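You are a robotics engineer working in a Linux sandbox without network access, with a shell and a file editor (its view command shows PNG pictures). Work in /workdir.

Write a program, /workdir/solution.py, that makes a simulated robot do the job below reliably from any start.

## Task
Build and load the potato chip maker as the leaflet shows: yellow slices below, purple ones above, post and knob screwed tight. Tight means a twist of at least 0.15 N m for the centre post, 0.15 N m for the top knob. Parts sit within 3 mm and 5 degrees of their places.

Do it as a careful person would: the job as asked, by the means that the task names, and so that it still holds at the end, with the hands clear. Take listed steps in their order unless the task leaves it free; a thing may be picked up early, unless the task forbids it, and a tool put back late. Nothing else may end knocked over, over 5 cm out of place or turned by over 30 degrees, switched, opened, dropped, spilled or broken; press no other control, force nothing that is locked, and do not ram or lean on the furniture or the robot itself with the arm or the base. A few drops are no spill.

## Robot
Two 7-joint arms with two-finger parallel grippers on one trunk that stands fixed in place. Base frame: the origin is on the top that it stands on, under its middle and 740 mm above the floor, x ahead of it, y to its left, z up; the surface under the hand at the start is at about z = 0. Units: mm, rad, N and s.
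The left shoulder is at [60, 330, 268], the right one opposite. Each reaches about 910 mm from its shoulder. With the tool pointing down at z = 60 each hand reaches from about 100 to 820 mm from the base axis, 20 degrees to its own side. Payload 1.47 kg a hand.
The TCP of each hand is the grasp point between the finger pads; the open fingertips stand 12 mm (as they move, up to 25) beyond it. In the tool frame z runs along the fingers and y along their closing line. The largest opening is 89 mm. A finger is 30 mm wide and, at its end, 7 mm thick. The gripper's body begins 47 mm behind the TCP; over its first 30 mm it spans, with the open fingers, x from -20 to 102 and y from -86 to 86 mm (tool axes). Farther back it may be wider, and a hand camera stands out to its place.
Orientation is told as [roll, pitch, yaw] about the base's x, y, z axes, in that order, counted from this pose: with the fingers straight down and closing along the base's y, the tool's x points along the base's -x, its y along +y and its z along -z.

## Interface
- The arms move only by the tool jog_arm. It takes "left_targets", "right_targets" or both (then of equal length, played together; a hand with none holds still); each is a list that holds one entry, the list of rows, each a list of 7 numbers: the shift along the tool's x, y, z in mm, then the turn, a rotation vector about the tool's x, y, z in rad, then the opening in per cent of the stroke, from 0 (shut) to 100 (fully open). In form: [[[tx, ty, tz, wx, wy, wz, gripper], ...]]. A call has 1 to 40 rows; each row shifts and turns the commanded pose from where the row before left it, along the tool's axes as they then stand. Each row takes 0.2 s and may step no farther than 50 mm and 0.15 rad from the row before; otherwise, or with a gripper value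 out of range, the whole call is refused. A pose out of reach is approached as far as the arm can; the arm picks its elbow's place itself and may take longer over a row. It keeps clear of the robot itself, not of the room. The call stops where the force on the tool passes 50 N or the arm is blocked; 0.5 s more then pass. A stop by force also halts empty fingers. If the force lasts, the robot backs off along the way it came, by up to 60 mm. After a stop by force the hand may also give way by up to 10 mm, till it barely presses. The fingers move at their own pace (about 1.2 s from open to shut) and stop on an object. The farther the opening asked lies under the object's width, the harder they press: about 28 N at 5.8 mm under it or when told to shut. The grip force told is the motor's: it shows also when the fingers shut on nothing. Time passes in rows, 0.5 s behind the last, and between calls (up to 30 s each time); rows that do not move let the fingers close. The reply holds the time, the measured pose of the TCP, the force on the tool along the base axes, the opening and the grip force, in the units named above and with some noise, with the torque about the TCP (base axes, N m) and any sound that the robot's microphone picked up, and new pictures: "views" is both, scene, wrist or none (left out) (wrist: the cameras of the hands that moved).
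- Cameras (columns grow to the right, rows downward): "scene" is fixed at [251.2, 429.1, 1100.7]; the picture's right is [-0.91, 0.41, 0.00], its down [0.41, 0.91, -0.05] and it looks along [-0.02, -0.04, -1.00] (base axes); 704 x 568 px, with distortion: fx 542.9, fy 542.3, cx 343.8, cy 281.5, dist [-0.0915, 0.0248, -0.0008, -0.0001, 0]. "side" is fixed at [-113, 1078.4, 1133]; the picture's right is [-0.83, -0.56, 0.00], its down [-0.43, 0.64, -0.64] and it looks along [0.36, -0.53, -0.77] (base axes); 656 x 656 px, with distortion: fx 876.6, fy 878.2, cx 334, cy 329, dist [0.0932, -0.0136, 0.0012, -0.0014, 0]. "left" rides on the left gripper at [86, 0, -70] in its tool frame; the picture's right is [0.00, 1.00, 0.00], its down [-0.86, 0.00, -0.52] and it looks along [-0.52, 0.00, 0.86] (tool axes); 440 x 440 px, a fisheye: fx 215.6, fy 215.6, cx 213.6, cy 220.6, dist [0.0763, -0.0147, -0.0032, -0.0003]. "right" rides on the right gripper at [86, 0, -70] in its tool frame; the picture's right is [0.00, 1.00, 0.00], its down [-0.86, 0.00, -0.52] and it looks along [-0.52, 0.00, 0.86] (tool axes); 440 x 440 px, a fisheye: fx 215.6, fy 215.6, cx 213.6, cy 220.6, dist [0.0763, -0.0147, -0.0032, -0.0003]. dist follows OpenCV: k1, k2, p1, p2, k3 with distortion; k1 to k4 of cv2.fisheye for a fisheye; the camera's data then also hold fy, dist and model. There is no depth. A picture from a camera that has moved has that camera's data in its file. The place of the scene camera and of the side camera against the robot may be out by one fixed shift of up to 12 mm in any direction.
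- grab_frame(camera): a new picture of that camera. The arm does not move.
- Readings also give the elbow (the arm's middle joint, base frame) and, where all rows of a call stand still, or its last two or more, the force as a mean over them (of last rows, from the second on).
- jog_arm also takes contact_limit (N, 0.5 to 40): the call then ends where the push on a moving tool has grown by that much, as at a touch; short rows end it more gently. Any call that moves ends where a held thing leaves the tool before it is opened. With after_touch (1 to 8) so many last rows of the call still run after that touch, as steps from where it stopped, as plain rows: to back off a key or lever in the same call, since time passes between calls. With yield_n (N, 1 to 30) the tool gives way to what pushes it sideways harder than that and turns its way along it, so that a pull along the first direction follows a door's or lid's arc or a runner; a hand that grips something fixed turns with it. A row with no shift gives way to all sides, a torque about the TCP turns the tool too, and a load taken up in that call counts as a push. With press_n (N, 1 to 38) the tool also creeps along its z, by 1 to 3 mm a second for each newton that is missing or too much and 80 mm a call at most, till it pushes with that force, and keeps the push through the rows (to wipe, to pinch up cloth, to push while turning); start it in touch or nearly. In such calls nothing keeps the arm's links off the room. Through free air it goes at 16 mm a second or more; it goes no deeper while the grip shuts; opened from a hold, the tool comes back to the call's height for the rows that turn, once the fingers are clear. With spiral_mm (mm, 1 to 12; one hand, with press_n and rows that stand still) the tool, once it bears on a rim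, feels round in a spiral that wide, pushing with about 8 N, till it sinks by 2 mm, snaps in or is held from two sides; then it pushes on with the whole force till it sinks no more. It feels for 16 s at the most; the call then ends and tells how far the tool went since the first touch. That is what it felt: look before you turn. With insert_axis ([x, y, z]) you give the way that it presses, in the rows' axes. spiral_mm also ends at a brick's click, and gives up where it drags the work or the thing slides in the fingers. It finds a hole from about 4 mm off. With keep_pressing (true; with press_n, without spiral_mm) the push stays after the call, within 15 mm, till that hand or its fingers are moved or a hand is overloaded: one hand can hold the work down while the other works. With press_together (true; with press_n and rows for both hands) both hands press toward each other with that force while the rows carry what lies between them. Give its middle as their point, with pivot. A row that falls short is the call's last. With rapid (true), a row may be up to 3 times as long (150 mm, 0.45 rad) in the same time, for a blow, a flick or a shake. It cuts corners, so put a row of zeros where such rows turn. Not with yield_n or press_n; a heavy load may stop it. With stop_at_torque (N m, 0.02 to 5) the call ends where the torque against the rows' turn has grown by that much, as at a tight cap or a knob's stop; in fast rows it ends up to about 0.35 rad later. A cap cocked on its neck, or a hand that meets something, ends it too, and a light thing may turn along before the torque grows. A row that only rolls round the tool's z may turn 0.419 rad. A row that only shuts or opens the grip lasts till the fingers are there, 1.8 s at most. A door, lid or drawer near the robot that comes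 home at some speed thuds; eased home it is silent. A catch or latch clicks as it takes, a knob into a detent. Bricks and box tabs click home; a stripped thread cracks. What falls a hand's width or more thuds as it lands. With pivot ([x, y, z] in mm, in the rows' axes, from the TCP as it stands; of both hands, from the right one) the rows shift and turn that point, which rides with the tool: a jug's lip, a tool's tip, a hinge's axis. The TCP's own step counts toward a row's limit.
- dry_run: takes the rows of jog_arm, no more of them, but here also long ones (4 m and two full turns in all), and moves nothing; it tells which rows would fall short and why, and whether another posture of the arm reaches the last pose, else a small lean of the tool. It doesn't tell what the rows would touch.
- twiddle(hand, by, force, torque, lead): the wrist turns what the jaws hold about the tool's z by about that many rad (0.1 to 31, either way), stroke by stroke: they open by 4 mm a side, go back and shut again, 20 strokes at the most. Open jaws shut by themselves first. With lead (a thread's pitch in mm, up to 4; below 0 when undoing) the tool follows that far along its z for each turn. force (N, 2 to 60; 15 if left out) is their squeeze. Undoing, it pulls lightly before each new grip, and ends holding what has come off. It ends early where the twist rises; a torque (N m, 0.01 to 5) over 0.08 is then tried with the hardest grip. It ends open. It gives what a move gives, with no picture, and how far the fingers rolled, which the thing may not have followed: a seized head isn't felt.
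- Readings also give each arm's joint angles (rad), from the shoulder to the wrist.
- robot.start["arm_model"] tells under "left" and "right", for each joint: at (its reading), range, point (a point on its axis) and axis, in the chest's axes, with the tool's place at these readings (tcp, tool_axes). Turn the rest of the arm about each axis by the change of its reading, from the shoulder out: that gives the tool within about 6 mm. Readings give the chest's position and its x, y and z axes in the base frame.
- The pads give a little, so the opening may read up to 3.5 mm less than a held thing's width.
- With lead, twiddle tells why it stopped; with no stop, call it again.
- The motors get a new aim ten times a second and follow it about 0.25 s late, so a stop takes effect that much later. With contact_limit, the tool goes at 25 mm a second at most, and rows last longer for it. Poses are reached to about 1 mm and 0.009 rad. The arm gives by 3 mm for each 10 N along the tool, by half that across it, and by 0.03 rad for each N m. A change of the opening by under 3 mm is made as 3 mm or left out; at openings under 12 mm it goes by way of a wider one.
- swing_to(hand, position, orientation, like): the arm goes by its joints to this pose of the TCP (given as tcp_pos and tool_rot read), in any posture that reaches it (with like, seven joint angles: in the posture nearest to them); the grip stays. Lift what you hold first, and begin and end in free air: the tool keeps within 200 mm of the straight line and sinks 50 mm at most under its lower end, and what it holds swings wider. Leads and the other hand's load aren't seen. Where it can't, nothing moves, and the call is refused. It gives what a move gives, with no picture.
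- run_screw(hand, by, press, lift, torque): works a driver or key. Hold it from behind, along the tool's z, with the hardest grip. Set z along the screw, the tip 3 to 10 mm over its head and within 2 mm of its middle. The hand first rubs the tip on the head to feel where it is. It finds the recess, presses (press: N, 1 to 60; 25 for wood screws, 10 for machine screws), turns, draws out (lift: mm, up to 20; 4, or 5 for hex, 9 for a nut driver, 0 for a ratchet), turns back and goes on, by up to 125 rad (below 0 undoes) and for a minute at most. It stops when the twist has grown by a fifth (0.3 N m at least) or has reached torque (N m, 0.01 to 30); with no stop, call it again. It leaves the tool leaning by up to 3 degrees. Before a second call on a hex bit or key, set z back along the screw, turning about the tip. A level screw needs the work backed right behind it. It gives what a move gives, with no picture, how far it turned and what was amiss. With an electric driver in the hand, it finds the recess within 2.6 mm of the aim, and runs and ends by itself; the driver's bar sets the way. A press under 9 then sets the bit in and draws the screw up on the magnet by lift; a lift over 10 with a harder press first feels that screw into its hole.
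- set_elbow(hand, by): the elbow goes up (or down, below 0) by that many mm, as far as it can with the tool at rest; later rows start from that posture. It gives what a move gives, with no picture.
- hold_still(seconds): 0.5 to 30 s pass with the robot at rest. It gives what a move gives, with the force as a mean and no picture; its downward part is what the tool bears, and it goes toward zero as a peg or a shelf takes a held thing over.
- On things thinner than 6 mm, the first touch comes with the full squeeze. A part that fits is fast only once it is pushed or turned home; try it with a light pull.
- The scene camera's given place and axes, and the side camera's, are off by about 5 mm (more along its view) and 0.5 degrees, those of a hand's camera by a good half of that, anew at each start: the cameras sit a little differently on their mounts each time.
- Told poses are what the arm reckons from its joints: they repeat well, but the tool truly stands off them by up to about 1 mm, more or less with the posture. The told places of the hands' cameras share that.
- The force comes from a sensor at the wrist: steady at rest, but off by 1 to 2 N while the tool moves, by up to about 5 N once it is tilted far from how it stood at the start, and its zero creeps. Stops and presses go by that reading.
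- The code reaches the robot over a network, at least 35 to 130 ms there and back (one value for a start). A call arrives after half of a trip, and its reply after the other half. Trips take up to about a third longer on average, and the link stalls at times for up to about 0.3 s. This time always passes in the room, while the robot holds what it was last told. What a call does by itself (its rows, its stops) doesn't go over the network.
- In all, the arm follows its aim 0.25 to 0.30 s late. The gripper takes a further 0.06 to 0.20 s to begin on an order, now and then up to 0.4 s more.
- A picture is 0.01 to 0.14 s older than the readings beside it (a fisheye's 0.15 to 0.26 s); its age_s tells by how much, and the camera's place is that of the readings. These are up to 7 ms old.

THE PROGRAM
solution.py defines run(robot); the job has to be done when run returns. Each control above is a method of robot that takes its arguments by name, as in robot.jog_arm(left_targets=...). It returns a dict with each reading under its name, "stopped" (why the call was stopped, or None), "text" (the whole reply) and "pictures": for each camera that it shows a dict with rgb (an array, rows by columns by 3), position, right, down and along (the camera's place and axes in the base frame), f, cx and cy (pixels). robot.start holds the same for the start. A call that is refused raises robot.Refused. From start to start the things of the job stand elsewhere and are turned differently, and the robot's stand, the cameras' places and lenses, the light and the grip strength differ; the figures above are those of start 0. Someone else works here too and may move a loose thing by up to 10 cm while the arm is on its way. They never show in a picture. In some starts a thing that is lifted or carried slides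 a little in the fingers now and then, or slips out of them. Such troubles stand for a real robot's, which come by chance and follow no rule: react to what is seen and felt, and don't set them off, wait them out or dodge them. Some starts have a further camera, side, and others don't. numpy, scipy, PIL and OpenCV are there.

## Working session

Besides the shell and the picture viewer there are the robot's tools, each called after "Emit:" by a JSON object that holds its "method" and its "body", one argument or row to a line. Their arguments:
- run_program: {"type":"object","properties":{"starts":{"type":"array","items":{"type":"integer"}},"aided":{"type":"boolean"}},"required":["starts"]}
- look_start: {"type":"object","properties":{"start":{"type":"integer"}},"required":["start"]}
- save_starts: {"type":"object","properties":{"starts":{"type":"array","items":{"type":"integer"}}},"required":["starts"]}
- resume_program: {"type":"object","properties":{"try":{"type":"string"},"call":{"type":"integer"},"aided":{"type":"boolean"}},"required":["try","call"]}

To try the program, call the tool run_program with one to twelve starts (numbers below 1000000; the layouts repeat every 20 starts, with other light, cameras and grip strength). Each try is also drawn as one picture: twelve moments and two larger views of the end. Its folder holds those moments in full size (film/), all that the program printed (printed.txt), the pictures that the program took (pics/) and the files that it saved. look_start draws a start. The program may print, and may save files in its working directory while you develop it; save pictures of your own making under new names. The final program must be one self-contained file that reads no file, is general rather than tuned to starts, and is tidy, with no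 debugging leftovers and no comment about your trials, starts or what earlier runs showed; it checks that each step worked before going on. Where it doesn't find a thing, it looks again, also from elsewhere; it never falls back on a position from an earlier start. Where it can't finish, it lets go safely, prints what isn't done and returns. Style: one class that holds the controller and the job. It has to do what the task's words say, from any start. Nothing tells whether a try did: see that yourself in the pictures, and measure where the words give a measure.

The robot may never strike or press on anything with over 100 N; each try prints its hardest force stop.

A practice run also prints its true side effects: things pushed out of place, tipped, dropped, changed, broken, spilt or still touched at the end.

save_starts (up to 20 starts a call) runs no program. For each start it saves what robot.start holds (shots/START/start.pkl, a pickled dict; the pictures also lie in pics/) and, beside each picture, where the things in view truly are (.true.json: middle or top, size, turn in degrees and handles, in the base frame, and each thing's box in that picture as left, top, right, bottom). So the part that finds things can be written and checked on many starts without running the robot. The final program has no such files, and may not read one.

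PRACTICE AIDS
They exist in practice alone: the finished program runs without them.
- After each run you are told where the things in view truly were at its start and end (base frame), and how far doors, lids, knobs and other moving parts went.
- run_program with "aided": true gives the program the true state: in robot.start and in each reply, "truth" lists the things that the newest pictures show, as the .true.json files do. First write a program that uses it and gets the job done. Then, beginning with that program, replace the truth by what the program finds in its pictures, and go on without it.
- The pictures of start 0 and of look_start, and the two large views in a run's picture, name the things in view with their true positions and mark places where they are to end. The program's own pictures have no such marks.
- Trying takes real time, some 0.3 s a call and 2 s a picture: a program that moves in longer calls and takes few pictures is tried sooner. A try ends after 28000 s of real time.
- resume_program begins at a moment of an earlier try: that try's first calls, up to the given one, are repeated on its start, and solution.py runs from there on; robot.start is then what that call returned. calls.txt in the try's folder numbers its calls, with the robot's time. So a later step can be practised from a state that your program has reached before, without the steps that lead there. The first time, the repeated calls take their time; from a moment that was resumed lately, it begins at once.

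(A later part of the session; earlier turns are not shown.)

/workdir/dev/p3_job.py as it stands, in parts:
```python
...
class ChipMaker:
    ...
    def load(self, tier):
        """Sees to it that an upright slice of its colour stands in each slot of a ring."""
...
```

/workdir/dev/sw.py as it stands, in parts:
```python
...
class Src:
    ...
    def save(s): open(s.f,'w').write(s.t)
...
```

```bash
cd /workdir && sed -n 800,1215p solution.py
```

```text
        self.gaps = {}                  # how far the post and the knob have still to go on their threads
        self.failures = Counter()       # those of the present step, by the number of slices in place

    @property
    def tries(self):
        """How often the present step has failed at the point where it now is."""
        return self.failures[sum(map(len, self.filled))]

    # ------------------------------------------------------------ moving

    def tool(self, hand):
        turn = Rotation.from_euler("xyz", self.state[hand + "_tool_rot"]).as_matrix()
        return np.array(self.state[hand + "_tcp_pos"], float), turn @ DOWN

    def width(self, hand):
        return float(self.state[hand + "_width"])

    def twist(self, hand):
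        return float(self.state[hand + "_moment"][2])

    def jog(self, hand, steps, views="none", **options):
        """Plays rows of six numbers; tells why they were stopped, if they were."""
        rows = [[*map(float, step), min(100.0, 100 * float(self.opening[hand]) / STROKE)] for step in steps]
        for first in range(0, len(rows), 40):
            self.state = self.robot.jog_arm(**{hand + "_targets": [rows[first:first + 40]]}, views=views, **options)
            if self.state["stopped"]:
                break
        self.check_hold()
        return self.state["stopped"]

    def steps(self, hand, pose, stride):
        """The rows that lead straight to a pose."""
        position, axes = self.tool(hand)
        shift, turn = pose[0] - position, turn_between(axes, pose[1])
        count = int(max(np.linalg.norm(shift) / stride, np.linalg.norm(turn) / 0.145)) + 1
        return [[*shift @ axes @ turned(turn * k / count) / count, *turn / count] for k in range(count)]

    def move(self, hand, pose, stride=45.0):
        """Moves straight through free air."""
        if stopped := self.jog(hand, self.steps(hand, pose, stride)):
            raise RuntimeError(stopped)
        if np.linalg.norm(self.tool(hand)[0] - pose[0]) > 12:
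            raise RuntimeError(f"the {hand} arm fell short")

    def settle(self, hand, pose):
        """Goes to a pose, and again while the pads stand off it, above all sideways."""
        for _ in range(4):
            here = self.tool(hand)
            miss = (apply(here, PADS) - apply(pose, PADS)) @ pose[1] / [0.5, 0.4, 1.0]
            if np.linalg.norm(miss) < 1 and np.linalg.norm(turn_between(here[1], pose[1])) < 0.012:
                return
            self.move(hand, pose, 20.0)

    def feel(self, hand, pose, force, stride=4.0):
        """Goes gently to a pose; tells how far above it the tool came to rest."""
        self.jog(hand, self.steps(hand, pose, stride), contact_limit=force)
        return float(self.tool(hand)[0][2] - pose[0][2])

    def lower(self, hand, pose, force, stride):
        """Like feel, but goes on straight down as long as a touch proves to be a mere graze."""
        left = self.feel(hand, pose, force, stride)
        sunk = np.inf
        while left > 2 and sunk > 1:
            sunk = left - self.feel(hand, (at_height(self.tool(hand)[0], pose[0][2]), pose[1]), force, 1.0)
            left -= sunk
        return left

    def rise(self, hand, by):
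        self.move(hand, raised(self.tool(hand), by), 15.0)

    def set_fingers(self, hand, opening):
        self.opening[hand] = opening
        self.jog(hand, np.zeros((2, 6)))

    def postures(self, hand, poses):
        return joint_angles(self.robot.start["arm_model"][hand], np.array(self.state["chest position"], float), poses)

    def swing(self, hand, goal):
        """Goes by the joints, so that the arm arrives with its elbow up."""
        start, pose = self.tool(hand), righted(goal)
        if righted(start) is not start:
            self.move(hand, righted(start))
        posture = self.postures(hand, [pose])[0]
        if np.isnan(posture).any():
            raise RuntimeError(f"the {hand} arm cannot reach")
        try:
            self.state = self.robot.swing_to(hand=hand, position=pose[0].tolist(), like=posture.tolist(),
                                             orientation=Rotation.from_matrix(pose[1] @ DOWN).as_euler("xyz").tolist())
            trouble = self.state["stopped"]
        except self.robot.Refused as refusal:
            trouble = str(refusal)
        self.check_hold()
        if trouble:
            self.barred[hand].append(posture)
            raise RuntimeError(trouble)
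        if pose is not goal:
            self.move(hand, goal)

    def travel(self, hand, goal):
        """Lifts, swings across above everything on the worktop, and lowers."""
        start = self.tool(hand)
        if flat(goal[0] - start[0]) > 15 or np.linalg.norm(turn_between(start[1], goal[1])) > 0.2:
            if start[0][2] < TRAVEL_Z - 5:
                self.move(hand, (at_height(start[0], TRAVEL_Z), start[1]))
            self.swing(hand, (at_height(goal[0], max(goal[0][2], TRAVEL_Z)), goal[1]))
        if np.linalg.norm(goal[0] - self.tool(hand)[0]) > 3:
            self.move(hand, goal)

    def park(self, hand):
        """Draws an arm back from under the shelf, and lifts it out of the other one's way."""
        if hand not in self.parked:
            self.travel(hand, HOME[hand])
            self.swing(hand, TUCKED[hand])
            self.parked.add(hand)
            self.swing(hand, raised(TUCKED[hand], 250))

    def unpark(self, hand):
        if hand in self.parked:
            self.swing(hand, TUCKED[hand])
            self.swing(hand, HOME[hand])
            self.parked.discard(hand)

    def go(self, hand, goal):
        """Takes a hand to a pose, with the other arm out of the way."""
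        self.park(OTHER[hand])
        self.unpark(hand)
        self.travel(hand, goal)

    def elbow_room(self, hand, postures):
        """How far the elbow stays from the wall, which is beside the right shoulder if the work is far to the left."""
        if hand == "left":
            return np.full(len(postures), np.inf)
        wall = 150 + (max(240 - self.known["dish"][0][1], 0) if "dish" in self.known else 0)
        turn, behind = postures[:, 0], -298 * np.sin(postures[:, 1] + 0.18)
        return wall - 45 - 85 * np.cos(turn) - behind * np.sin(turn)

    def strain(self, hand, poses):
        """How awkward each tool pose is for an arm; infinite where it is out of reach or has no room."""
        def clearance(points, arm):
            return np.array([min(map(flat, apply(pose, points) - SHOULDER[arm])) for pose in poses])

        above = [(at_height(position, max(position[2], TRAVEL_Z)), axes) for position, axes in poses]
        low, high = np.split(self.postures(hand, [*poses, *above]), 2)
        lean = np.array([slant(-axes[:, 2]) for _, axes in poses])
        own, other, room = clearance(PALM, hand), clearance([PADS, CAMERA], OTHER[hand]), self.elbow_room(hand, high)
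        excess = [5 * (low[:, 3] - 3.0), 2 * (1.3 - high[:, 3]), (85 - own) / 5, (280 - other) / 50, (30 - room) / 10]
        excess += [12 * (np.abs(high - posture).max(1) < 0.3) for posture in self.barred[hand]]
        limits = [other > 150, room > 10, low[:, 3] < 3.11, high[:, 3] > 0.8, low[:, 5] > 0.2, np.abs(low[:, 6]) < 2.85]
        return np.where(np.all(limits, 0), 6 * lean + 0.2 * low[:, 6] ** 2 + np.maximum(excess, 0).sum(0), np.inf)

    def easiest(self, poses, hands=HANDS, extra=lambda hand: 0):
        """The hand, and the number of the tool pose, with the least strain and extra cost."""
        costs = np.array([self.strain(hand, poses) + extra(hand) if poses else np.inf for hand in hands])
        if not np.isfinite(costs.min()):
            raise RuntimeError("the place is out of reach")
        which, index = np.unravel_index(np.argmin(costs), costs.shape)
        return hands[which], index

    # ------------------------------------------------------------ seeing

    def picture(self, hand):
        self.jog(hand, np.zeros((1, 6)), views="wrist")
        return self.state["pictures"][hand]

    def calibrate(self, hand):
        """Finds from the open fingers where the camera sits on the hand."""
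        if self.tries:
            self.travel(hand, (HOME[hand][0], tool_axes(np.pi / 2 - self.tries * np.pi / 5)))
        picture = self.picture(hand)
        told = told_pose(picture)
        fingers = fit_fingers(make_view(picture, told), self.tool(hand))
        if fingers.match < max(0.85 - 0.1 * self.tries, 0.3):
            raise RuntimeError(f"the {hand} camera does not show its fingers well")
        self.mount[hand] = compose(invert(fingers.pose), told)

    def look(self, hand):
        picture, tool = self.picture(hand), self.tool(hand)
        view = make_view(picture, compose(tool, self.mount[hand]))
        hide_hand(view, tool, self.width(hand))
        return view

    def overlook(self, point, ahead, hands=HANDS):
        """A view from a point, or from so far ahead of it; at 75 the camera is straight above it."""
        poses = [(point + ahead * heading(yaw), tool_axes(yaw)) for yaw in ALL_ROUND + 0.2 * self.tries]
        hand, index = self.easiest(poses, hands, lambda one: 0.7 * (one in self.parked))
        self.opening[hand] = STROKE
        self.go(hand, poses[index])
        return self.look(hand)

    def outline(self, kind):
        if kind == "rack":
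            return partial(rack_outline, stock=self.stock)
        if kind == "dish":
            return partial(dish_outline, covers=RING_Z[1:len(self.rings)])
        return ring_outline if kind == "ring" else solid_outline(kind)

    def detect(self, view, kind, near, half):
        """The things of a kind that stand on their own in a square round a point."""
        if kind == "dish":
            return find_dish(view, self.outline(kind), near, half)
        if kind == "rack":
            return find_rack(view, near, half)
        near = at_height(near, 3.0)
        fits = find_rings([view], near, half) if kind == "ring" else find_standing(view, kind, near, half)
        if kind == "knob" and "post" in self.known:
            fits = [one for one in fits if flat(one.pose[0] - self.known["post"][0]) > POST_H]
        return [one for one in fits if "dish" in self.known and flat(one.pose[0] - self.known["dish"][0]) > DISH_R]

    def doubtful(self, pose):
        """Whether a thing seems to stand on the robot's own stand, or where it was sought twice in vain."""
        return pose[0][0] < SHOULDER["left"][0] or sum(flat(pose[0] - place) < 30 for place in self.sought) > 1

    def search(self, kind):
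        """Looks over the worktop, from one place after another, until the thing is seen."""
        middle = 140 if kind == "dish" else self.place("dish")[0][1]
        first = middle + {"dish": 0, "rack": 300}.get(kind, -450)
        for y in sorted(middle + LOOKOUTS + 15 * self.tries, key=lambda y: abs(y - first)):
            lookouts = [(np.array([340.0, y, 240.0]), tool_axes(yaw)) for yaw in (np.pi, np.pi / 2, -np.pi / 2)]
            try:
                hand, index = self.easiest(lookouts, (self.held.hand,) if self.held else HANDS,
                                           lambda one: np.array([0, 3, 3]) + (one in self.parked))
            except RuntimeError:
                continue
            if not self.held:
                self.opening[hand] = STROKE
            self.go(hand, lookouts[index])
            view = self.look(hand)
            for other in ("dish", "rack", "ring", "post", "knob"):
                fits = [] if other in self.known else self.detect(view, other, np.array([330.0, y, 0]), 340)
                if fits := [one for one in fits if not self.doubtful(one.pose)]:
                    self.known[other] = fits[0].pose
            if kind in self.known:
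                return
        self.sought.clear()
        self.lost[kind] = np.array([330.0, first, 0])
        raise RuntimeError(f"the {kind} is nowhere to be seen")

    def place(self, kind):
            self.search(kind)
        return self.known[kind]

    def confirm(self, views, kind):
        """Refines a thing's pose; tells whether it still stands where it was thought to."""
        before = self.known.pop(kind)
        if kind in ("dish", "rack"):
            before = at_height(before[0], 0), before[1]
        spread = {"dish": [0.3, 0, 0, 0], "rack": [0.7, 0, 0, 0.03], "ring": [2, 0.004, 0.004, 0.04]}
        seen = fit(views, self.outline(kind), before, [4, 4, *spread.get(kind, [2, 0, 0, 0])], (8, 5, 3, 2))
        if seen.seen < 0.2 or seen.match < (0.5 if kind == "rack" else 0.6):
            fits = self.detect(views[-1], kind, before[0], 130)
            if not fits:
                raise RuntimeError(f"the {kind} is not where it was")
            seen = min(fits, key=lambda one: flat(one.pose[0] - before[0]))
            if kind == "rack" and seen.pose[1][:, 0] @ before[1][:, 0] < 0:
                seen.pose = spun(seen.pose, np.pi)
        self.known[kind] = seen.pose
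        self.sought.clear()
        return flat(seen.pose[0] - before[0]) < 8 and np.linalg.norm(turn_between(before[1], seen.pose[1])) < 0.1

    def on_axis(self, height, yaw=0.0):
        """An upright pose on the dish's axis."""
        return upright(at_height(self.place("dish")[0], height), yaw)

    def slot(self, tier, k):
        return compose(self.on_axis(RING_Z[tier], self.rings[tier]), RING_SLOTS[k])

    def skew(self):
        """How far the upper ring's slots are turned from those of the lower ring."""
        return wrap(self.rings[1] - self.rings[0], SIXTH)

    def see_ring(self, view):
        """Refines where the dish is, and how the uppermost ring on it is turned."""
        tier = len(self.rings) - 1
        seen = fit_ring(view, self.on_axis(RING_Z[tier], self.rings[tier]), [3, 3, 0.3, 0.002, 0.002, 0.05],
                        hub=tier >= len(self.gaps), filled=self.filled[tier], colour=COLOURS[tier])
        if seen.match < 0.4:
            del self.known["dish"]
            raise RuntimeError("the ring is not where it was put")
        self.known["dish"] = upright(at_height(seen.pose[0], 0))
        self.rings[tier] = bearing(seen.pose[1][:, 0])

    def survey_ring(self, tier):
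        """Sees which slots of a ring are filled; gives those whose slices lean."""
        view = self.overlook(self.on_axis(RING_Z[tier] + 135)[0], 75)
        self.see_ring(view)
        leans = {k: slice_lean(view, self.slot(tier, k), COLOURS[tier]) for k in range(6)}
        self.filled[tier] = {k for k, lean in leans.items() if lean is not None}
        return [k for k in self.filled[tier] if abs(leans[k]) > 0.05]

    def survey_rack(self):
        """Sees which slice stands in which slot of the rack."""
        self.stock = {}
        for _ in range(2):
            view = self.overlook(at_height(self.place("rack")[0], TRAVEL_Z), -20, ("left",))
            if self.confirm([view], "rack"):
                break
        self.stock = slices_in(view, self.known["rack"])

    # ------------------------------------------------------------ holding

    def holds(self, hand, width):
        """Whether the fingers rest on something that wide; the force of a light pinch tells too little."""
        pressing = self.opening[hand] > 0 or self.state[hand + "_gripper_force"] > 3
        return pressing and max(width - 5.5, 0.8) < self.width(hand) < width + 2

    def check_hold(self, seen=True):
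        held = self.held
        if held and not (seen and self.holds(held.hand, held.width)):
            self.held, self.lost[held.kind] = None, self.tool(held.hand)[0]
            raise RuntimeError(f"the {name_of(held.kind)} slipped out of the fingers")

    def take_hold(self, hand, kind, pose, width):
        """Checks that the closed fingers have a thing, and notes how it sits in them."""
        if not self.holds(hand, width):
            raise RuntimeError(f"the fingers missed the {name_of(kind)}")
        self.lost.pop(kind, None)
        position, axes = compose(invert(self.tool(hand)), pose)
        self.held = SimpleNamespace(hand=hand, kind=kind, width=width, pose=(position * [1, 0, 1], axes),
                                    origin=self.held.origin if self.held else pose)

    def grab(self, hand, kind, pose, grasp):
        """From above a thing: goes down round it, grips it and lifts it."""
        self.settle(hand, raised(grasp, 30))
        if self.feel(hand, grasp, 5) > 2.5:
            raise RuntimeError(f"the fingers met something on their way round the {name_of(kind)}")
        self.set_fingers(hand, 0.0)
        self.take_hold(hand, kind, pose, GRIPS[kind].width)
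        self.rise(hand, 35)

    def let_go(self):
        held, self.held = self.held, None
        self.set_fingers(held.hand, max(GRIPS[held.kind].opening, held.width + 4))
        self.rise(held.hand, GRIPS[held.kind].hover + 5)

    def carrying(self, pose):
        """The tool pose that brings the held thing to a pose."""
        return compose(pose, invert(self.held.pose))

    def inspect_hold(self, view):
        """Sees whether the held part has shifted in the fingers, then masks it in the view."""
        held, tool = self.held, self.tool(self.held.hand)
        before = compose(tool, held.pose)
        if held.kind == "ring":
            seen, bodies = fit_ring(view, before, [2, 2, 3, 0.03, 0.03, 0.05]), [cylinder(RING_R + 2, 0, SLOT_H)]
        else:
            pads = compose(tool, upright(PADS))
            inner = compose(invert(pads), before)
            outline, bodies = placed(solid_outline(held.kind), inner), SOLIDS[held.kind][1]
            play = 0.0 if held.kind in COLOURS else 2.0  # a slice's rim is held by the very fingertips
            seen = fit([view], outline, pads, [2, 0.2, play, 0.01, 0.05, 0], (8, 5, 3, 2))
            seen.pose = compose(seen.pose, inner)
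        gripped = GRIPS[held.kind].at * UP
        shift, turn = apply(seen.pose, gripped) - apply(before, gripped), turn_between(before[1], seen.pose[1])
        self.check_hold(seen.match > 0.3 or self.opening[held.hand] == 0)
        if seen.match > 0.55:
            shifted = np.linalg.norm(shift) > 2.5 or flat(turn) > 0.06
            held.pose = compose(invert(tool), seen.pose) if shifted else spun(held.pose, turn[2])
        for body in bodies:
            paint(view, view.free, apply(compose(tool, held.pose), body), 0)

    def take(self, kind, goal):
        """Picks up a standing part in a way that can bring it to a goal."""
        def arrival(hand):
            costs = self.strain(hand, grasps(kind, goal)).reshape(len(grip.leans), -1)
            return np.repeat(costs.min(1), len(grip.turns))

        if self.sought and self.doubtful(self.place(kind)):
            del self.known[kind]
        grip, pose = GRIPS[kind], self.place(kind)
        self.sought.append(pose[0])
        hand, index = self.easiest(grasps(kind, pose), extra=arrival)
        self.opening[hand] = grip.opening
        views = []
        if kind != "ring":
            asides = [raised(grasps(kind, spun(pose, turn))[index], 110) for turn in (-1.5, 1.5, -0.7, 0.7, 0)]
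            self.go(hand, asides[self.easiest(asides, (hand,), lambda _: [0, 0, 3, 3, 9])[1]])
            views.append(self.look(hand))
        self.go(hand, raised(grasps(kind, pose)[index], grip.hover))
        if not self.confirm(views + [self.look(hand)], kind):
            raise RuntimeError(f"the {kind} was moved")
        pose = self.known.pop(kind)
        self.grab(hand, kind, pose, grasps(kind, pose)[index])
        self.clearings.append(pose[0])

    def take_slice(self, colour):
        """Takes the next slice from the rack, or strikes it off the stock if it is not in its slot."""
        hand, rack = "left", self.place("rack")
        k = max((k for k in self.stock if self.stock[k] == colour), key=lambda k: compose(rack, RACK_SLOTS[k])[0][0])
        pose = compose(rack, RACK_SLOTS[k])
        _, index = self.easiest(grasps(colour, pose), (hand,))
        aside = compose(pose, upright([0, 50 * np.sign(pose[1][0, 1]), 35]))
        self.opening[hand] = SLICE_GRIP.opening
        self.go(hand, grasps(colour, aside)[index])
        view = self.look(hand)
        if not self.confirm([view], "rack"):
            raise RuntimeError("the rack was moved")
        pose = compose(self.known["rack"], RACK_SLOTS[k])
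        seen = fit([view], slotted_outline(colour), pose, [2, 1, 0.3, 0.01, 0, 0.02], (6, 4, 3, 2))
        del self.stock[k]
        if seen.match > 0.3:
            pose = at_height(seen.pose[0], RACK_SLICE_Z), pose[1]
            self.grab(hand, colour, pose, grasps(colour, pose)[index])

    def put_back(self):
        """Lowers the held thing where it was picked up, and lets go once it rests."""
        if self.held:
            hand, origin = self.held.hand, self.held.origin
            poses = [self.carrying(origin)] + [(origin[0], tool_axes(yaw)) for yaw in ALL_ROUND]
            pose = poses[self.easiest(poses, (hand,), lambda _: [0] + [6] * len(ALL_ROUND))[1]]
            self.go(hand, raised(pose, 80))
            self.lower(hand, raised(pose, -3), 4, 3.0)
            self.let_go()

    # ------------------------------------------------------------ fetching what has fallen
```

```bash
cd /workdir && sed -n 1418,1708p solution.py; sed -n 678,722p solution.py
```

```text
        self.move(giver, backed(self.tool(giver), 80), 20.0)

    def fetch(self, kind, goal):
        """Gets hold of a part by its top, wherever it stands or lies."""
        if not self.held and kind in self.lost:
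            pose, views = self.find_stray(kind)
            if kind == "ring" or slant(pose[1][:, 2]) < 0.6:
                self.known[kind] = pose if kind == "ring" else upright(pose[0])
                del self.lost[kind]
            else:
                self.pick_up(kind, pose, views)
        if not self.held:
            self.take(kind, goal)
        elif blocks_top(kind, self.held.pose):
            self.set_aside(self.held.hand)
            raise RuntimeError(f"the {kind} had to be laid aside for a better grip")
        else:
            self.hand_over()
            if kind in THREAD and not self.reaches_thread(self.held.hand, kind):
                self.set_aside(OTHER[self.held.hand])
                raise RuntimeError(f"the {kind} had to be set down for the other hand")

    # ------------------------------------------------------------ assembling

    def hover(self, height, yaws):
        """Brings the held part above a height on the dish's axis and looks at both; gives the yaw that it took."""
        hand = self.held.hand
        tools = [self.carrying(self.on_axis(height + 23, yaw)) for yaw in yaws]
        index = self.easiest(tools, (hand,))[1]
        self.go(hand, tools[index])
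        view = self.look(hand)
        self.inspect_hold(view)
        if self.held.kind == "knob":
            self.see_ring(view)
        elif not self.confirm([view], "dish"):
            raise RuntimeError("the dish was moved")
        return yaws[index]

    def touch_tip(self, tip, yaws):
        """Feels for a stud's tip with the held part's foot, beside its bore; gives the tool's height there."""
        held, yaw = self.held, self.hover(tip, yaws)
        beside = compose(self.carrying(self.on_axis(tip, yaw)), upright([0, 8, 0]))
        self.move(held.hand, raised(beside, 20))
        slid = self.lower(held.hand, raised(beside, -8), 4, 1.5) - 8
        height = self.tool(held.hand)[0][2]
        self.rise(held.hand, 15)
        if slid < -6:
            raise RuntimeError(f"the stud is not felt under the {held.kind}")
        if abs(slid) > 2.5:
            held.pose = compose(invert(beside), raised(compose(beside, held.pose), -slid))
        return height

    def slip_on(self, tier, yaws, depth):
        """Lowers the held part over a tier's stud, and lets go once it is felt to have sunk by about that depth."""
        hand, tip = self.held.hand, RING_Z[tier] + STUD_H
        height = self.touch_tip(tip, yaws) - depth
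        for nudge in NUDGES:
            yaw = self.hover(tip, yaws)
            position, axes = self.carrying(compose(self.on_axis(tip, yaw), upright(nudge)))
            seat = at_height(position - KNOB_AIM * (self.held.kind == "knob") * axes[:, 0], height), axes
            self.settle(hand, raised(seat, depth + 3))
            left = self.lower(hand, raised(seat, -3), 4, max(depth / 12, 1)) - 3
            if left < min(depth / 4, 2.5):
                self.let_go()
                return yaw
            self.rise(hand, max(depth - left, 0) + 10)
        raise RuntimeError(f"the {self.held.kind} does not go onto its stud")

    def put_ring(self, tier):
        """Puts a ring on its stud; the upper one with its slots above those of the lower one."""
        if len(self.rings) == tier:
            yaw = self.rings[0] + KNOB_DRAG if tier else bearing(self.on_axis(0)[0] - SHOULDER["left"]) + SIXTH / 2
            self.fetch("ring", self.on_axis(RING_Z[tier], yaw))
            self.rings.append(self.slip_on(tier, yaw + np.arange(6) * SIXTH, STUD_H))
        self.survey_ring(tier)
        if tier and abs(self.skew() - KNOB_DRAG) > 0.035 and self.tries < 4:
            self.known["ring"] = self.on_axis(RING_Z[1], self.rings.pop())
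            raise RuntimeError("the upper ring has turned on its stud")

    def slot_grasps(self, tier, k):
        return grasps(COLOURS[tier], self.slot(tier, k), SLICE_GRIP.leans[:5])

    def reach_slot(self, hand, tier, k):
        """Goes above a ring's slot and looks; gives the view and the grasp of a slice in that slot."""
        index = self.easiest(self.slot_grasps(tier, k), (hand,))[1]
        self.go(hand, raised(self.slot_grasps(tier, k)[index], 50))
        view = self.look(hand)
        self.see_ring(view)
        return view, self.slot_grasps(tier, k)[index]

    def put_slice(self, tier):
        """Stands the held slice in an empty slot, on the side of its arm if that goes."""
        hand = self.held.hand
        empty = sorted(set(range(6)) - self.filled[tier], key=lambda k: flat(self.slot(tier, k)[0] - SHOULDER[hand]))
        empty = [k for k in empty if np.isfinite(self.strain(hand, self.slot_grasps(tier, k)).min())]
        if not empty:  # a slice is round, so its free side may count as the top for the other hand
            self.held.pose = compose(self.held.pose, (np.zeros(3), DOWN))
            raise RuntimeError(f"the {hand} hand does not reach an empty slot")
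        k = empty[self.tries // 2 % len(empty)]
        view, grasp = self.reach_slot(hand, tier, k)
        tool = self.tool(hand)
        middle = held_middle(view, tool, apply(tool, self.held.pose[0]), COLOURS[tier])
        seat = self.slot(tier, k)[0] - grasp[1] @ apply(invert(tool), middle), grasp[1]
        self.settle(hand, raised(seat, 17))
        left = self.lower(hand, seat, 3, 2.0)
        if left > min(6 + self.tries, 10):
            raise RuntimeError("the slice did not go into its slot")
        self.let_go()
        self.filled[tier].add(k)

    def straighten(self, tier, k):
        """Pinches a slice that leans in its slot upright."""
        hand = "left"
        self.opening[hand] = SLICE_GRIP.opening
        grasp = raised(self.reach_slot(hand, tier, k)[1], 4)
        self.settle(hand, raised(grasp, 22))
        if self.feel(hand, grasp, 3) < 3:
            self.settle(hand, grasp)
            self.set_fingers(hand, 0.0)
            self.set_fingers(hand, SLICE_GRIP.opening)
        self.rise(hand, 50)

    def load(self, tier):
        """Sees to it that an upright slice of its colour stands in each slot of a ring."""
        colour, leaning = COLOURS[tier], []
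        if not self.held:
            leaning = self.survey_ring(tier)
        if not self.held and len(self.filled[tier]) < 6:
            self.survey_rack()
        while empty := 6 - len(self.filled[tier]):
            stocked = list(self.stock.values()).count(colour)
            if self.held:
                self.hand_over()
                self.put_slice(tier)
                if empty == 1:
                    leaning = self.survey_full(tier)
            elif stocked >= empty or stocked and self.tries in (3, 5, 7):  # the others may hem a fallen one in
                self.take_slice(colour)
            else:
                self.pick_up(colour, *self.find_stray(colour))
        for _ in range(3):
            for k in leaning:
                self.straighten(tier, k)
            leaning = leaning and self.survey_full(tier)

    def survey_full(self, tier):
        leaning = self.survey_ring(tier)
        if len(self.filled[tier]) < 6:
            raise RuntimeError(f"a {COLOURS[tier]} slice is not in its slot")
        return leaning

    def see_on_thread(self, hand, kind):
        """From above: where the foot of the post or knob is on the dish's axis."""
        view = self.look(hand)
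        if not self.confirm([view], "dish"):
            raise RuntimeError("the dish was moved")
        seen = best(fit([view], solid_outline(kind), self.on_axis(SEAT_Z[kind] + gap), [0.3, 0.3, 3, 0.005, 0.005, 0])
                    for gap in (0, THREAD[kind]))
        if seen.match < 0.5:
            if seen.match < 0.15 + 0.2 * self.tries and self.gaps[kind] == THREAD[kind]:
                del self.gaps[kind]
                self.lost[kind] = seen.pose[0]
            raise RuntimeError(f"the {kind} is not on its thread")
        return seen.pose[0]

    def straddle(self, hand, kind, yaw):
        """Puts the open fingers round the post or knob; gives its foot, seen close up from two sides."""
        def grasp(foot, turn):
            return raised(grasps(kind, upright(foot, turn))[0], 3)

        self.opening[hand] = GRIPS[kind].opening
        self.go(hand, grasp(self.on_axis(SEAT_Z[kind] + GRIPS[kind].hover + 6)[0], yaw - np.pi / 2))
        foot = at_height(self.see_on_thread(hand, kind), SEAT_Z[kind] + self.gaps[kind])
        if self.feel(hand, grasp(foot, yaw - np.pi / 2), 5) > 2.5:
            raise RuntimeError(f"the fingers met something on their way round the {kind}")
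        for turn in (yaw - np.pi / 2, yaw):
            self.move(hand, grasp(foot, turn))
            seen = fit([self.look(hand)], solid_outline(kind), upright(foot, turn), [2, 2, 2, 0, 0, 0])
            across = heading(turn + np.pi / 2)
            foot = foot + across * (across @ (seen.pose[0] - foot))
        return foot

    def run_down(self, hand, kind):
        """Turns the gripped post or knob by one stroke, slowly near its seat; tells whether it has come to that."""
        # Pressing keeps the dish from turning along; giving way keeps it from rocking, which would tip the slices.
        near = self.gaps[kind] < PITCH[kind] * 0.75
        rolls, give = ([0.055] * 36, {}) if near else ([np.pi / 20] * 20, {"yield_n": 2})
        stopped = self.jog(hand, np.outer([0] * 4 + rolls, ROLL), press_n=9, stop_at_torque=SEATED, **give)
        return "torque" in (stopped or "")

    def tighten(self, hand, kind, zero):
        """Turns the seated post or knob on in short steps until it is firm; gives the most twist that lasted."""
        twist = 0.0
        self.jog(hand, np.zeros((4, 6)), press_n=9)
        for _ in range(7):
            self.jog(hand, [ROLL * 0.09 / PITCH[kind]], press_n=9)
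            twist = max(twist, self.twist(hand) - zero)
            if twist >= FIRM:
                break
        return twist

    def screw_on(self, kind):
        """Sets the post or knob on its thread, and turns it until it is firm or the fingers get it no tighter."""
        if kind not in self.gaps:
            self.fetch(kind, self.on_axis(SEAT_Z[kind]))
            self.slip_on(len(self.gaps), ALL_ROUND, STUD_H - HUB_H - THREAD[kind])
            self.gaps[kind] = THREAD[kind]
        hand, _ = self.easiest(grasps(kind, self.on_axis(SEAT_Z[kind]), (0,)))
        yaw = bearing(self.on_axis(0)[0] - SHOULDER[hand]) - np.pi / 2
        middle, seated, twists = self.straddle(hand, kind, yaw), False, []
        for _ in range(24):
            self.settle(hand, grasps(kind, upright(at_height(middle, SEAT_Z[kind] + self.gaps[kind]), yaw))[0])
            zero = self.twist(hand)
            self.set_fingers(hand, 0.0)
            if not self.holds(hand, GRIPS[kind].width):
                raise RuntimeError(f"the fingers missed the {kind}")
            before = self.tool(hand)
            twists = [*twists, self.tighten(hand, kind, zero)] if seated else []
            seated = twists[-1] > TIGHT / 2 if twists else self.run_down(hand, kind)
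            rolled = wrap(turn_between(before[1], self.tool(hand)[1])[2] - 2) + 2
            middle = (apply(before, PADS) + apply(self.tool(hand), PADS)) / 2
            self.gaps[kind] = max(self.gaps[kind] - PITCH[kind] * rolled / (2 * np.pi), 0.0)
            self.set_fingers(hand, GRIPS[kind].opening)
            if len(twists) == 3 or max(twists, default=0) >= FIRM:
                break
            self.jog(hand, [[0, 0, -8, 0, 0, 0]] + [ROLL * -rolled / 8] * 8)
        self.rise(hand, GRIPS[kind].hover)
        self.gaps[kind] = max(self.see_on_thread(hand, kind)[2] - SEAT_Z[kind], 0.0)
        if max(twists, default=0) < TIGHT or self.gaps[kind] > 2.6:
            raise RuntimeError(f"the {kind} is not tight on its seat")
        print(f"The {kind} is tight at {max(twists):.2f} N m.")

    # ------------------------------------------------------------ the whole job

    def back_off(self):
        """After a setback: frees the fingers that carry nothing, and draws the hands back."""
        for hand in HANDS:
            tool, carries = self.tool(hand), self.held and self.held.hand == hand
            if not carries and self.opening[hand] < self.width(hand) - 1:
                self.set_fingers(hand, self.width(hand) + 8)
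            if tool[0][2] < TRAVEL_Z - 5:
                self.rise(hand, 50)
            elif not carries and slant(-tool[1][:, 2]) > 0.5 and np.linalg.norm(tool[0] - MEETING) < 80:
                self.move(hand, backed(tool, 80), 20.0)
            elif len(self.barred[hand]) > 1 and hand not in self.parked:
                self.travel(hand, HOME[hand])

    def attempt(self, step, *arguments):
        """Tries a step until it works or keeps failing without progress; tells whether it worked."""
        self.failures.clear()
        while True:
            try:
                step(*arguments)
                return True
            except (RuntimeError, self.robot.Refused) as trouble:
                print(f"Setback: {trouble}.")
                with suppress(RuntimeError, self.robot.Refused):
                    self.back_off()
                self.failures[sum(map(len, self.filled))] += 1
                if self.tries > 8:
                    return False

    def plan(self):
        return [("calibrating the left camera", self.calibrate, "left"),
                ("calibrating the right camera", self.calibrate, "right"),
                ("putting the lower ring on", self.put_ring, 0),
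                ("loading the yellow slices", self.load, 0),
                ("screwing the centre post tight", self.screw_on, "post"),
                ("checking the yellow slices", self.load, 0),
                ("putting the upper ring on", self.put_ring, 1),
                ("screwing the top knob tight", self.screw_on, "knob"),
                ("loading the purple slices", self.load, 1)]

    def run(self):
        """Does the steps in their order; ends with empty hands clear of the work, whatever happens."""
        steps = self.plan()
        try:
            while steps and self.attempt(*steps[0][1:]):
                steps.pop(0)
        finally:
            self.attempt(self.put_back)
            for hand in HANDS:
                self.attempt(self.park, hand)
            if steps:
                print(f"Not done: {', '.join(name for name, _, _ in steps)}.")
            elif abs(self.skew()) > np.radians(5):
                print("Not done: lining up the rings' slots, for the knob has taken the upper ring along.")


def run(robot):
    ChipMaker(robot).run()


def slice_lean(view, slot, colour):
    """How far the slice in a ring's slot leans, seen edge-on; None if there is none."""
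    leans = np.radians(np.arange(-11, 11.1, 0.5))
    arc = np.radians(np.arange(-35, 16, 5))
    crest = SLICE_R * np.stack([np.sin(arc), 0 * arc, np.cos(arc)], 1)
    points = crest + np.multiply.outer(np.outer(leans, crest[:, 2] + 19), [0, 1, 0])
    at = {y: sample(view.tints[colour], project(view, apply(slot, points + [0, y, 0]))) for y in (0, -4, 4, -9, 9)}
    score = np.median(at[0] - np.maximum.reduce([np.minimum(at[-4], at[4]), at[-9], at[9]]), 1)
    strong = leans[score > 0.6 * score.max()]
    return float(strong.min() + strong.max()) / 2 if score.max() > 0.035 else None


# ---------------------------------------------------------------- the job

RING_Z = (DISH_FLOOR, DISH_FLOOR + HUB_H + POST_H)
SEAT_Z = {"post": RING_Z[0] + HUB_H, "knob": RING_Z[1] + HUB_H}
PITCH = {"post": 3.0, "knob": 1.25}
THREAD = {"post": 9.0, "knob": 7.5}
TIGHT, SEATED, FIRM = 0.15, 0.22, 0.28  # twists: the least to last, the peak that tells the seat, and the aim
KNOB_AIM = 0.6    # how far the knob is aimed beyond the upper ring's middle, as the camera sees it
KNOB_DRAG = 0.08  # how far the knob takes the upper ring along as it is tightened

TRAVEL_Z = 200.0
MEETING = np.array([380.0, 180.0, 310.0])
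HOME = {"left": (np.array([270.0, 330.0, 250.0]), tool_axes(-np.pi / 2)),
        "right": (np.array([440.0, -330.0, 270.0]), tool_axes(np.pi / 2))}
TUCKED = {hand: (np.array([270.0, SHOULDER[hand][1], 280.0]), HOME[hand][1]) for hand in HANDS}
LOOKOUTS = np.arange(-480.0, 481, 160)  # along the worktop, from the dish
ALL_ROUND = np.arange(12) * SIXTH / 2
NUDGES = [np.zeros(3), *(1.3 * heading(np.array([0, 3, 1, 4, 2, 5]) * SIXTH)), *(2.5 * heading(ALL_ROUND[1::2]))]

# How things are held from above. The fingertips go beyond the height "at" of the thing,
# where there is room for that; leans (degrees) are tried where an upright tool cannot reach.
Grip = namedtuple("Grip", "width opening at beyond room hover turns leans")
LEANS = (0, -7, 7, -14, 14, -20, 20)
SLICE_GRIP = Grip(SLICE_T, 18.0, 0.0, -4.0, 7.0, 45.0, (0, np.pi), (0, -10, 10, -20, 20, 30, 40))
GRIPS = {"ring": Grip(2 * HUB_R, 34.5, 13.0, 5.0, 7.5, 50.0, ALL_ROUND[1::2], LEANS),
         "post": Grip(2 * POST_R, 46.0, 45.0, 12.0, 12.0, 80.0, ALL_ROUND, LEANS),
         "knob": Grip(2 * KNOB_R, 44.0, 15.0, 11.0, 11.0, 50.0, ALL_ROUND, LEANS),
         "yellow": SLICE_GRIP, "purple": SLICE_GRIP}


def grasps(kind, pose, leans=None):
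```

```bash
cd /workdir && cat runs/124_start975/printed.txt | cut -c1-200 | tail -8; sed -n 1,3p runs/124_start975/calls.txt | cut -c1-300; grep -n "" runs/124_start975/calls.txt | sed -n 330,450p | cut -c1-110 | awk 'NR%1==0' | head -130; ls runs/124_start975/pics | grep png | tr '\n' ' '
```

```text
Setback: the yellow slice slipped out of the fingers.
Setback: the yellow slice slipped out of the fingers.
The post is tight at 0.33 N m.
Setback: the knob slipped out of the fingers.
The knob is tight at 0.35 N m.
Setback: the purple slice slipped out of the fingers.
1 0.8 s jog_arm
2 1.8 s jog_arm
3 7.2 s swing_to
330:330 519.5 s jog_arm
331:331 520.4 s jog_arm
332:332 521.2 s jog_arm
333:333 523.5 s jog_arm
334:334 524.9 s jog_arm
335:335 526.3 s jog_arm
336:336 527.6 s jog_arm
337:337 529.4 s swing_to
338:338 530.2 s jog_arm
339:339 531.1 s jog_arm
340:340 532.0 s jog_arm
341:341 535.9 s jog_arm
342:342 537.3 s jog_arm
343:343 538.3 s jog_arm
344:344 539.2 s jog_arm
345:345 540.0 s jog_arm
346:346 541.0 s jog_arm
347:347 541.8 s jog_arm
348:348 542.7 s jog_arm
349:349 546.5 s jog_arm
350:350 548.0 s jog_arm
351:351 549.2 s jog_arm
352:352 550.7 s jog_arm
353:353 552.1 s jog_arm
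354:354 553.4 s swing_to
355:355 554.2 s jog_arm
356:356 557.0 s swing_to
357:357 558.6 s jog_arm
358:358 559.4 s jog_arm
359:359 560.5 s jog_arm
360:360 563.0 s swing_to
361:361 564.3 s jog_arm
362:362 565.1 s jog_arm
363:363 566.2 s jog_arm
364:364 568.4 s jog_arm
365:365 570.1 s jog_arm
366:366 571.5 s jog_arm
367:367 572.7 s jog_arm
368:368 574.8 s swing_to
369:369 575.6 s jog_arm
370:370 576.4 s jog_arm
371:371 577.4 s jog_arm
372:372 581.3 s jog_arm
373:373 582.7 s jog_arm
374:374 583.7 s jog_arm
375:375 584.6 s jog_arm
376:376 586.2 s jog_arm
377:377 587.7 s jog_arm
378:378 590.1 s swing_to
379:379 591.9 s jog_arm
380:380 594.6 s swing_to
381:381 595.4 s jog_arm
382:382 598.1 s swing_to
383:383 598.9 s jog_arm
384:384 604.8 s swing_to
385:385 606.5 s jog_arm
386:386 609.0 s swing_to
387:387 609.9 s jog_arm
388:388 610.7 s jog_arm
389:389 611.6 s jog_arm
390:390 612.4 s jog_arm
391:391 613.3 s jog_arm
392:392 614.1 s jog_arm
393:393 616.4 s jog_arm
394:394 618.0 s jog_arm
395:395 619.2 s jog_arm
396:396 620.1 s jog_arm
397:397 620.9 s jog_arm
398:398 621.9 s jog_arm
399:399 625.7 s jog_arm
400:400 627.0 s jog_arm
401:401 628.1 s jog_arm
402:402 629.0 s jog_arm
403:403 629.8 s jog_arm
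404:404 630.8 s jog_arm
405:405 631.6 s jog_arm
406:406 632.5 s jog_arm
407:407 633.3 s jog_arm
408:408 636.0 s jog_arm
409:409 637.4 s jog_arm
410:410 638.8 s jog_arm
411:411 640.2 s jog_arm
412:412 641.1 s jog_arm
413:413 642.0 s jog_arm
414:414 645.2 s jog_arm
415:415 646.1 s jog_arm
416:416 646.9 s jog_arm
417:417 649.8 s jog_arm
418:418 650.6 s jog_arm
419:419 651.5 s jog_arm
420:420 652.3 s jog_arm
421:421 654.0 s jog_arm
422:422 659.4 s jog_arm
423:423 661.3 s jog_arm
424:424 663.7 s jog_arm
425:425 664.6 s jog_arm
426:426 666.2 s jog_arm
427:427 671.7 s jog_arm
428:428 673.7 s jog_arm
429:429 676.2 s jog_arm
430:430 677.0 s jog_arm
431:431 678.7 s jog_arm
432:432 684.1 s jog_arm
433:433 686.0 s jog_arm
434:434 688.6 s jog_arm
435:435 689.5 s jog_arm
436:436 690.3 s jog_arm
437:437 691.1 s jog_arm
438:438 692.8 s jog_arm
439:439 698.2 s jog_arm
440:440 700.1 s jog_arm
441:441 702.5 s jog_arm
442:442 703.4 s jog_arm
443:443 704.2 s jog_arm
444:444 705.1 s jog_arm
445:445 705.9 s jog_arm
446:446 707.6 s jog_arm
447:447 713.0 s jog_arm
448:448 714.9 s jog_arm
449:449 717.5 s jog_arm
450:450 718.4 s jog_arm
000_left.png 000_right.png 000_scene.png 000_side.png 001_left.png 002_right.png 009_left.png 012_left.png 022_left.png 030_left.png 042_left.png 043_left.png 047_left.png 050_left.png 053_left.png 067_left.png 077_left.png 089_left.png 099_left.png 113_left.png 117_left.png 120_left.png 129_left.png 140_left.png 150_left.png 154_left.png 156_left.png 159_left.png 161_left.png 164_left.png 180_left.png 188_left.png 190_left.png 193_left.png 212_right.png 227_left.png 239_left.png 248_left.png 259_left.png 268_left.png 272_left.png 276_left.png 288_left.png 295_left.png 302_left.png 305_left.png 308_left.png 361_left.png 365_left.png 368_left.png 371_left.png 374_left.png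 385_left.png 392_left.png 402_left.png 405_left.png 409_left.png 418_left.png 427_left.png 429_left.png 431_left.png 434_left.png 437_left.png 446_left.png 452_left.png 463_left.png 466_left.png 468_left.png 567_left.png 570_left.png 572_left.png 575_left.png 587_left.png 595_left.png 606_left.png 613_left.png 625_left.png 636_left.png 647_left.png 649_left.png 652_left.png 664_left.png 672_left.png 680_left.png 688_left.png 700_left.png 708_left.png 
```

```bash
cd /workdir && ls -t dev/*.py | head -8; cat dev/probe5.py | head -40; python3 - <<'E'
from PIL import Image
names=['305','308','361','365','368','371','374','385','392','402','405','409','418','427','429','431','434','437','446','452']
im=Image.new('RGB',(5*300,4*300))
from PIL import ImageDraw
for i,n in enumerate(names):
    p=Image.open(f'runs/124_start975/pics/{n}_left.png').resize((300,300)); ImageDraw.Draw(p).text((5,5),n,fill=(255,255,0)); im.paste(p,(i%5*300,i//5*300))
im.save('/tmp/s975.png')
E
```

```text
dev/p3_job.py
dev/h_line.py
dev/final_v9.py
dev/meas.py
dev/final_v8.py
dev/h_doubt.py
dev/h_swing.py
dev/final_v7.py
import numpy as np
def run(robot):
    s = robot.start
    h = min(('left', 'right'), key=lambda a: s[a + '_tcp_pos'][2])
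    def jog(rows, **k):
        return robot.jog_arm(**{h + '_targets': [rows]}, **k)
    def show(tag, d):
        print(tag, (d['stopped'] or '')[:60], d[h+'_contact_force'], d[h+'_tcp_pos'][2], round(np.degrees(d[h+'_tool_rot'][2]), 1), 'Mz', d[h+'_moment'][2], [(t['name'][-4:], t.get('yaw')) for t in d.get('truth') or [] if 'slice' not in t['name']])
    show('start', s); print(s[h+'_width'])
    show('a', jog([[0]*7]*4+[[0,0,0,0,0,0.05,0]]*17, press_n=12, views='wrist'))
    for sign, n in ((1, 22), (-1, 10)):
        for i in range(n):
            d = jog([[0,0,0,0,0,sign*0.02,0]]*2, press_n=12, keep_pressing=True)
            m = [d[h+'_moment'][2]]
            for _ in range(2):
                m.append(robot.hold_still(seconds=0.5)[h+'_moment'][2])
            show(m, jog([[0]*7], views='wrist', press_n=12, keep_pressing=True))
```

View /tmp/s975.png

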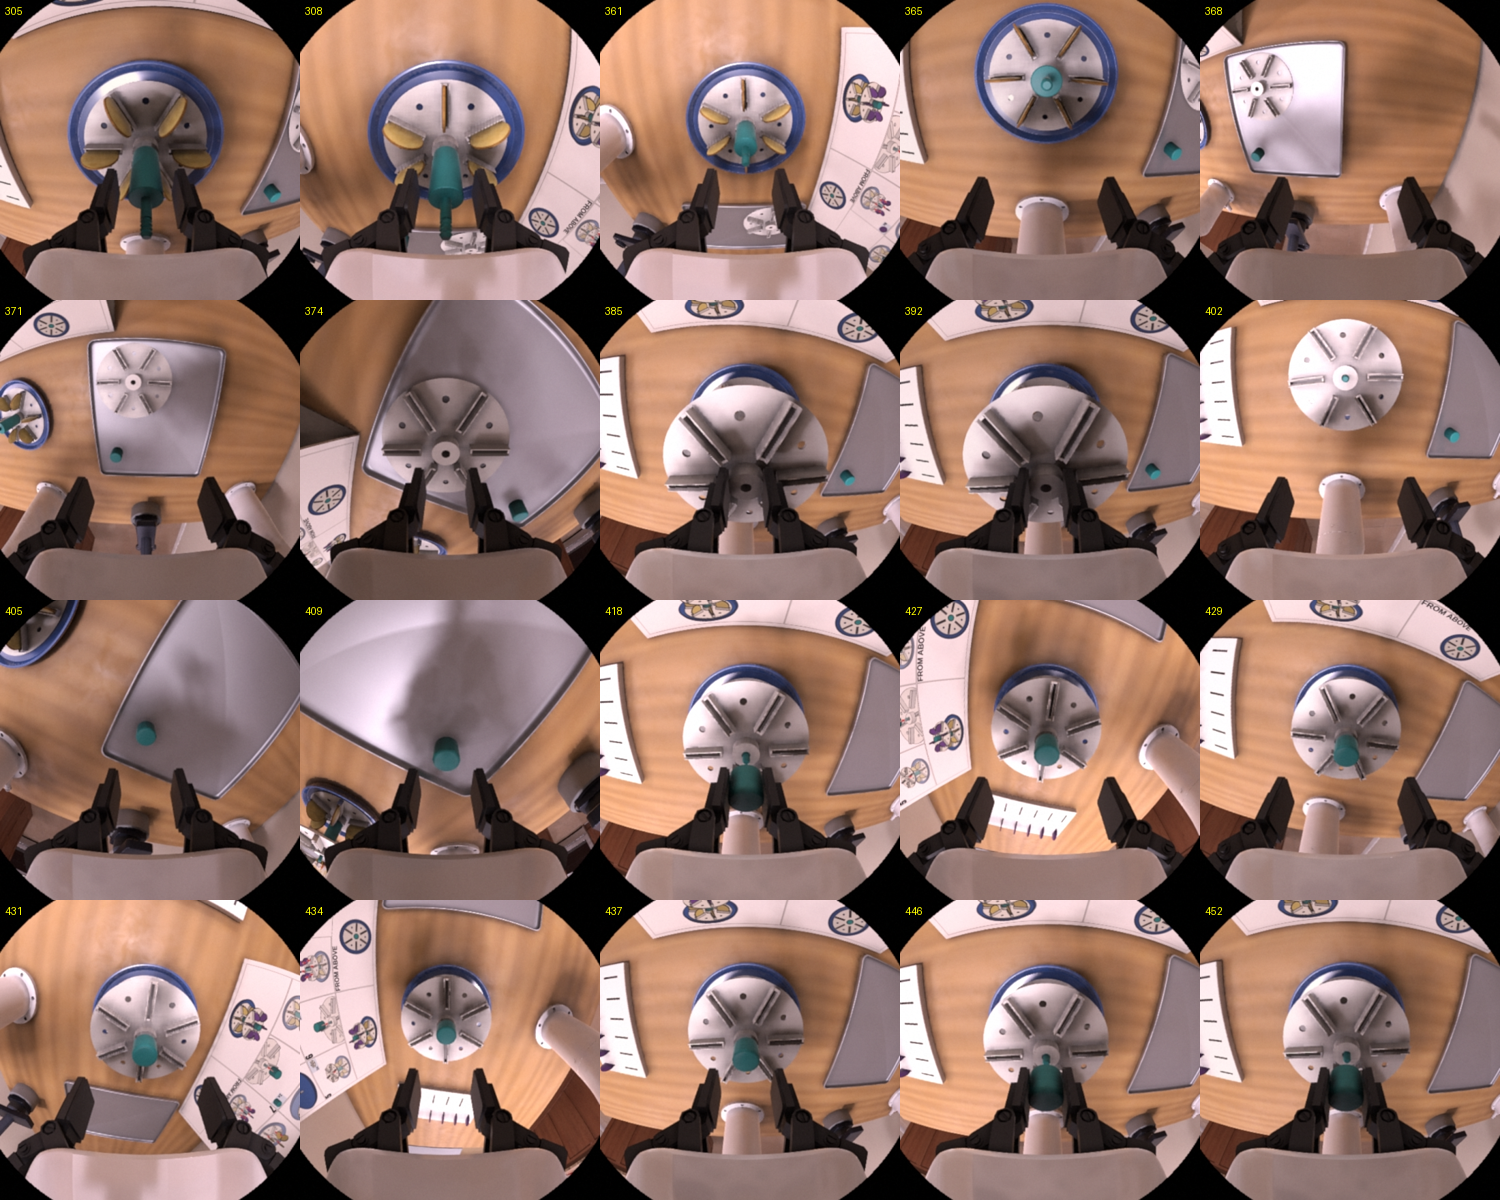

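```bash
cd /workdir && cat dev/x_tip6.py | head -50; echo ------; cat dev/h_end.py | head -40; echo -----; cat dev/_tilt.py | head -20; ls shots | head -30 | tr '\n' ' '; python3 -c "
import json,glob
f=sorted(glob.glob('shots/*/pics/*scene.true.json'))[0]
d=json.load(open(f)); print(f); print(str(d)[:900])"
```

```text
def run(robot):
    np.set_printoptions(suppress=True, precision=1, linewidth=250)
    job = ChipMaker(robot); hand = "left"
    job.opening[hand] = 0
    force = lambda: np.array(job.state[hand + "_contact_force"])
    def report(tag, look=True):
        seen = {}
        for camera in ('side', 'right') * look:
            T = robot.grab_frame(camera=camera)['truth']
            for t in T: seen[t['name'][:6], tuple(t['centre'])] = t['yaw'], t['tilt']
        d = job.state
        print(tag, np.array(d[hand + "_tcp_pos"]), force(), d[hand + "_moment"], [v[1] for k, v in seen.items() if k[0] == 'yellow'], [(k[1][:2], v) for k, v in seen.items() if k[0] == 'drip d'][:1], [(k[1], v) for k, v in seen.items() if k[0] in ('top kn', 'slotte') and k[1][2] > 80])
    report('start')
    start = job.tool(hand)
    for k in range(1, 13):
        stop = job.jog(hand, job.steps(hand, raised(start, -k), 1.5), contact_limit=4)
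        report(f'{k} {bool(stop)}')
        if stop: break
------


def dev_hook(job):
    spy = job.robot
    def truth():
        seen = {}
        for camera in [c for c in ('scene', 'side', 'left', 'right') if c in spy.start['pictures']]:
            for t in spy.r.grab_frame(camera=camera)['truth']: seen[t['name'][:6], round(t['centre'][0] / 8), round(t['centre'][1] / 8), t['centre'][2]] = t
        return list(seen.values())
    def summary(tag):
        T = truth()
        print(tag, 'yellow', [t['tilt'] for t in T if 'yellow' in t['name']], 'purple', [t['tilt'] for t in T if 'purple' in t['name'] and t['centre'][2] > 60],
              [(t['name'][-4:], *map(int, t['centre']), int(t['yaw'])) for t in T if t['name'][-4:] in ('dish', 'knob', 'ring') and t['centre'][2] > 15])
    def watch(s, name, k, d):
        if name == 'jog_arm' and ('press_n' in k or job.gaps and not job.held and not job.filled[1]):
            hand = 'left' if 'left_targets' in k else 'right'
            rows = np.array(k[hand + '_targets'][0])
            if abs(rows[:, 5].sum()) > 0.02 and d[hand + '_tcp_pos'][2] < 150:
                print(f'[{s.n}] {hand} n={len(rows)} roll={rows[:, 5].sum():.2f} tcp={d[hand + "_tcp_pos"]} F={d[hand + "_contact_force"]} M={d[hand + "_moment"]}', file=s.f)
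    spy.watch = watch
    screw_on, run = job.screw_on, job.run
    def screw(kind):
        screw_on(kind); summary(kind)
    def whole():
        run(); summary('end')
    job.screw_on, job.run = screw, whole
    screw.__name__ = 'screw_on'
-----
def run(robot):
    seen = {}
    for camera in ("scene", "side", "right", "left"):
        for t in robot.grab_frame(camera=camera)["truth"]:
            seen[t["name"][:6], tuple(t["centre"])] = t["yaw"], t["tilt"]
    print([(k, v) for k, v in seen.items() if k[0] in ("yellow", "drip d")])
0 1 10 11 12 13 14 15 16 17 18 19 2 3 4 412 5 6 7 8 816 9 shots/0/pics/000_scene.true.json
{'time_s': 0.0, 'things': [{'name': 'drip dish', 'centre': [322.0, 311.0, 21.0], 'size': [190.0, 190.0, 41.0], 'yaw': 58.0, 'tilt': 0, 'foot_top_z': [0.0, 41.0], 'box': [238, 218, 334, 314]}, {'name': 'slotted ring', 'centre': [239.0, -54.0, 13.0], 'size': [152.0, 152.0, 18.0], 'yaw': -89.0, 'tilt': 0, 'foot_top_z': [4.0, 22.0], 'box': [216, 53, 290, 125]}, {'name': 'yellow potato slice', 'centre': [214.0, 578.0, 28.0], 'size': [44.0, 3.0, 44.0], 'yaw': -93.0, 'tilt': 5, 'foot_top_z': [4.0, 52.0], 'box': [387, 357, 397, 378]}, {'name': 'yellow potato slice', 'centre': [258.0, 576.0, 28.0], 'size': [44.0, 3.0, 44.0], 'yaw': -93.0, 'tilt': 5, 'foot_top_z': [4.0, 52.0], 'box': [366, 365, 375, 386]}, {'name': 'yellow potato slice', 'centre': [302.0, 574.0, 28.0], 'size': [44.0, 3.0, 44.0], 'yaw': -93.0, 'tilt': 5, 'foot_top_z': [4.0, 52.0], 'box': [346, 373, 354, 394]}, {'name': 'yellow pota
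```

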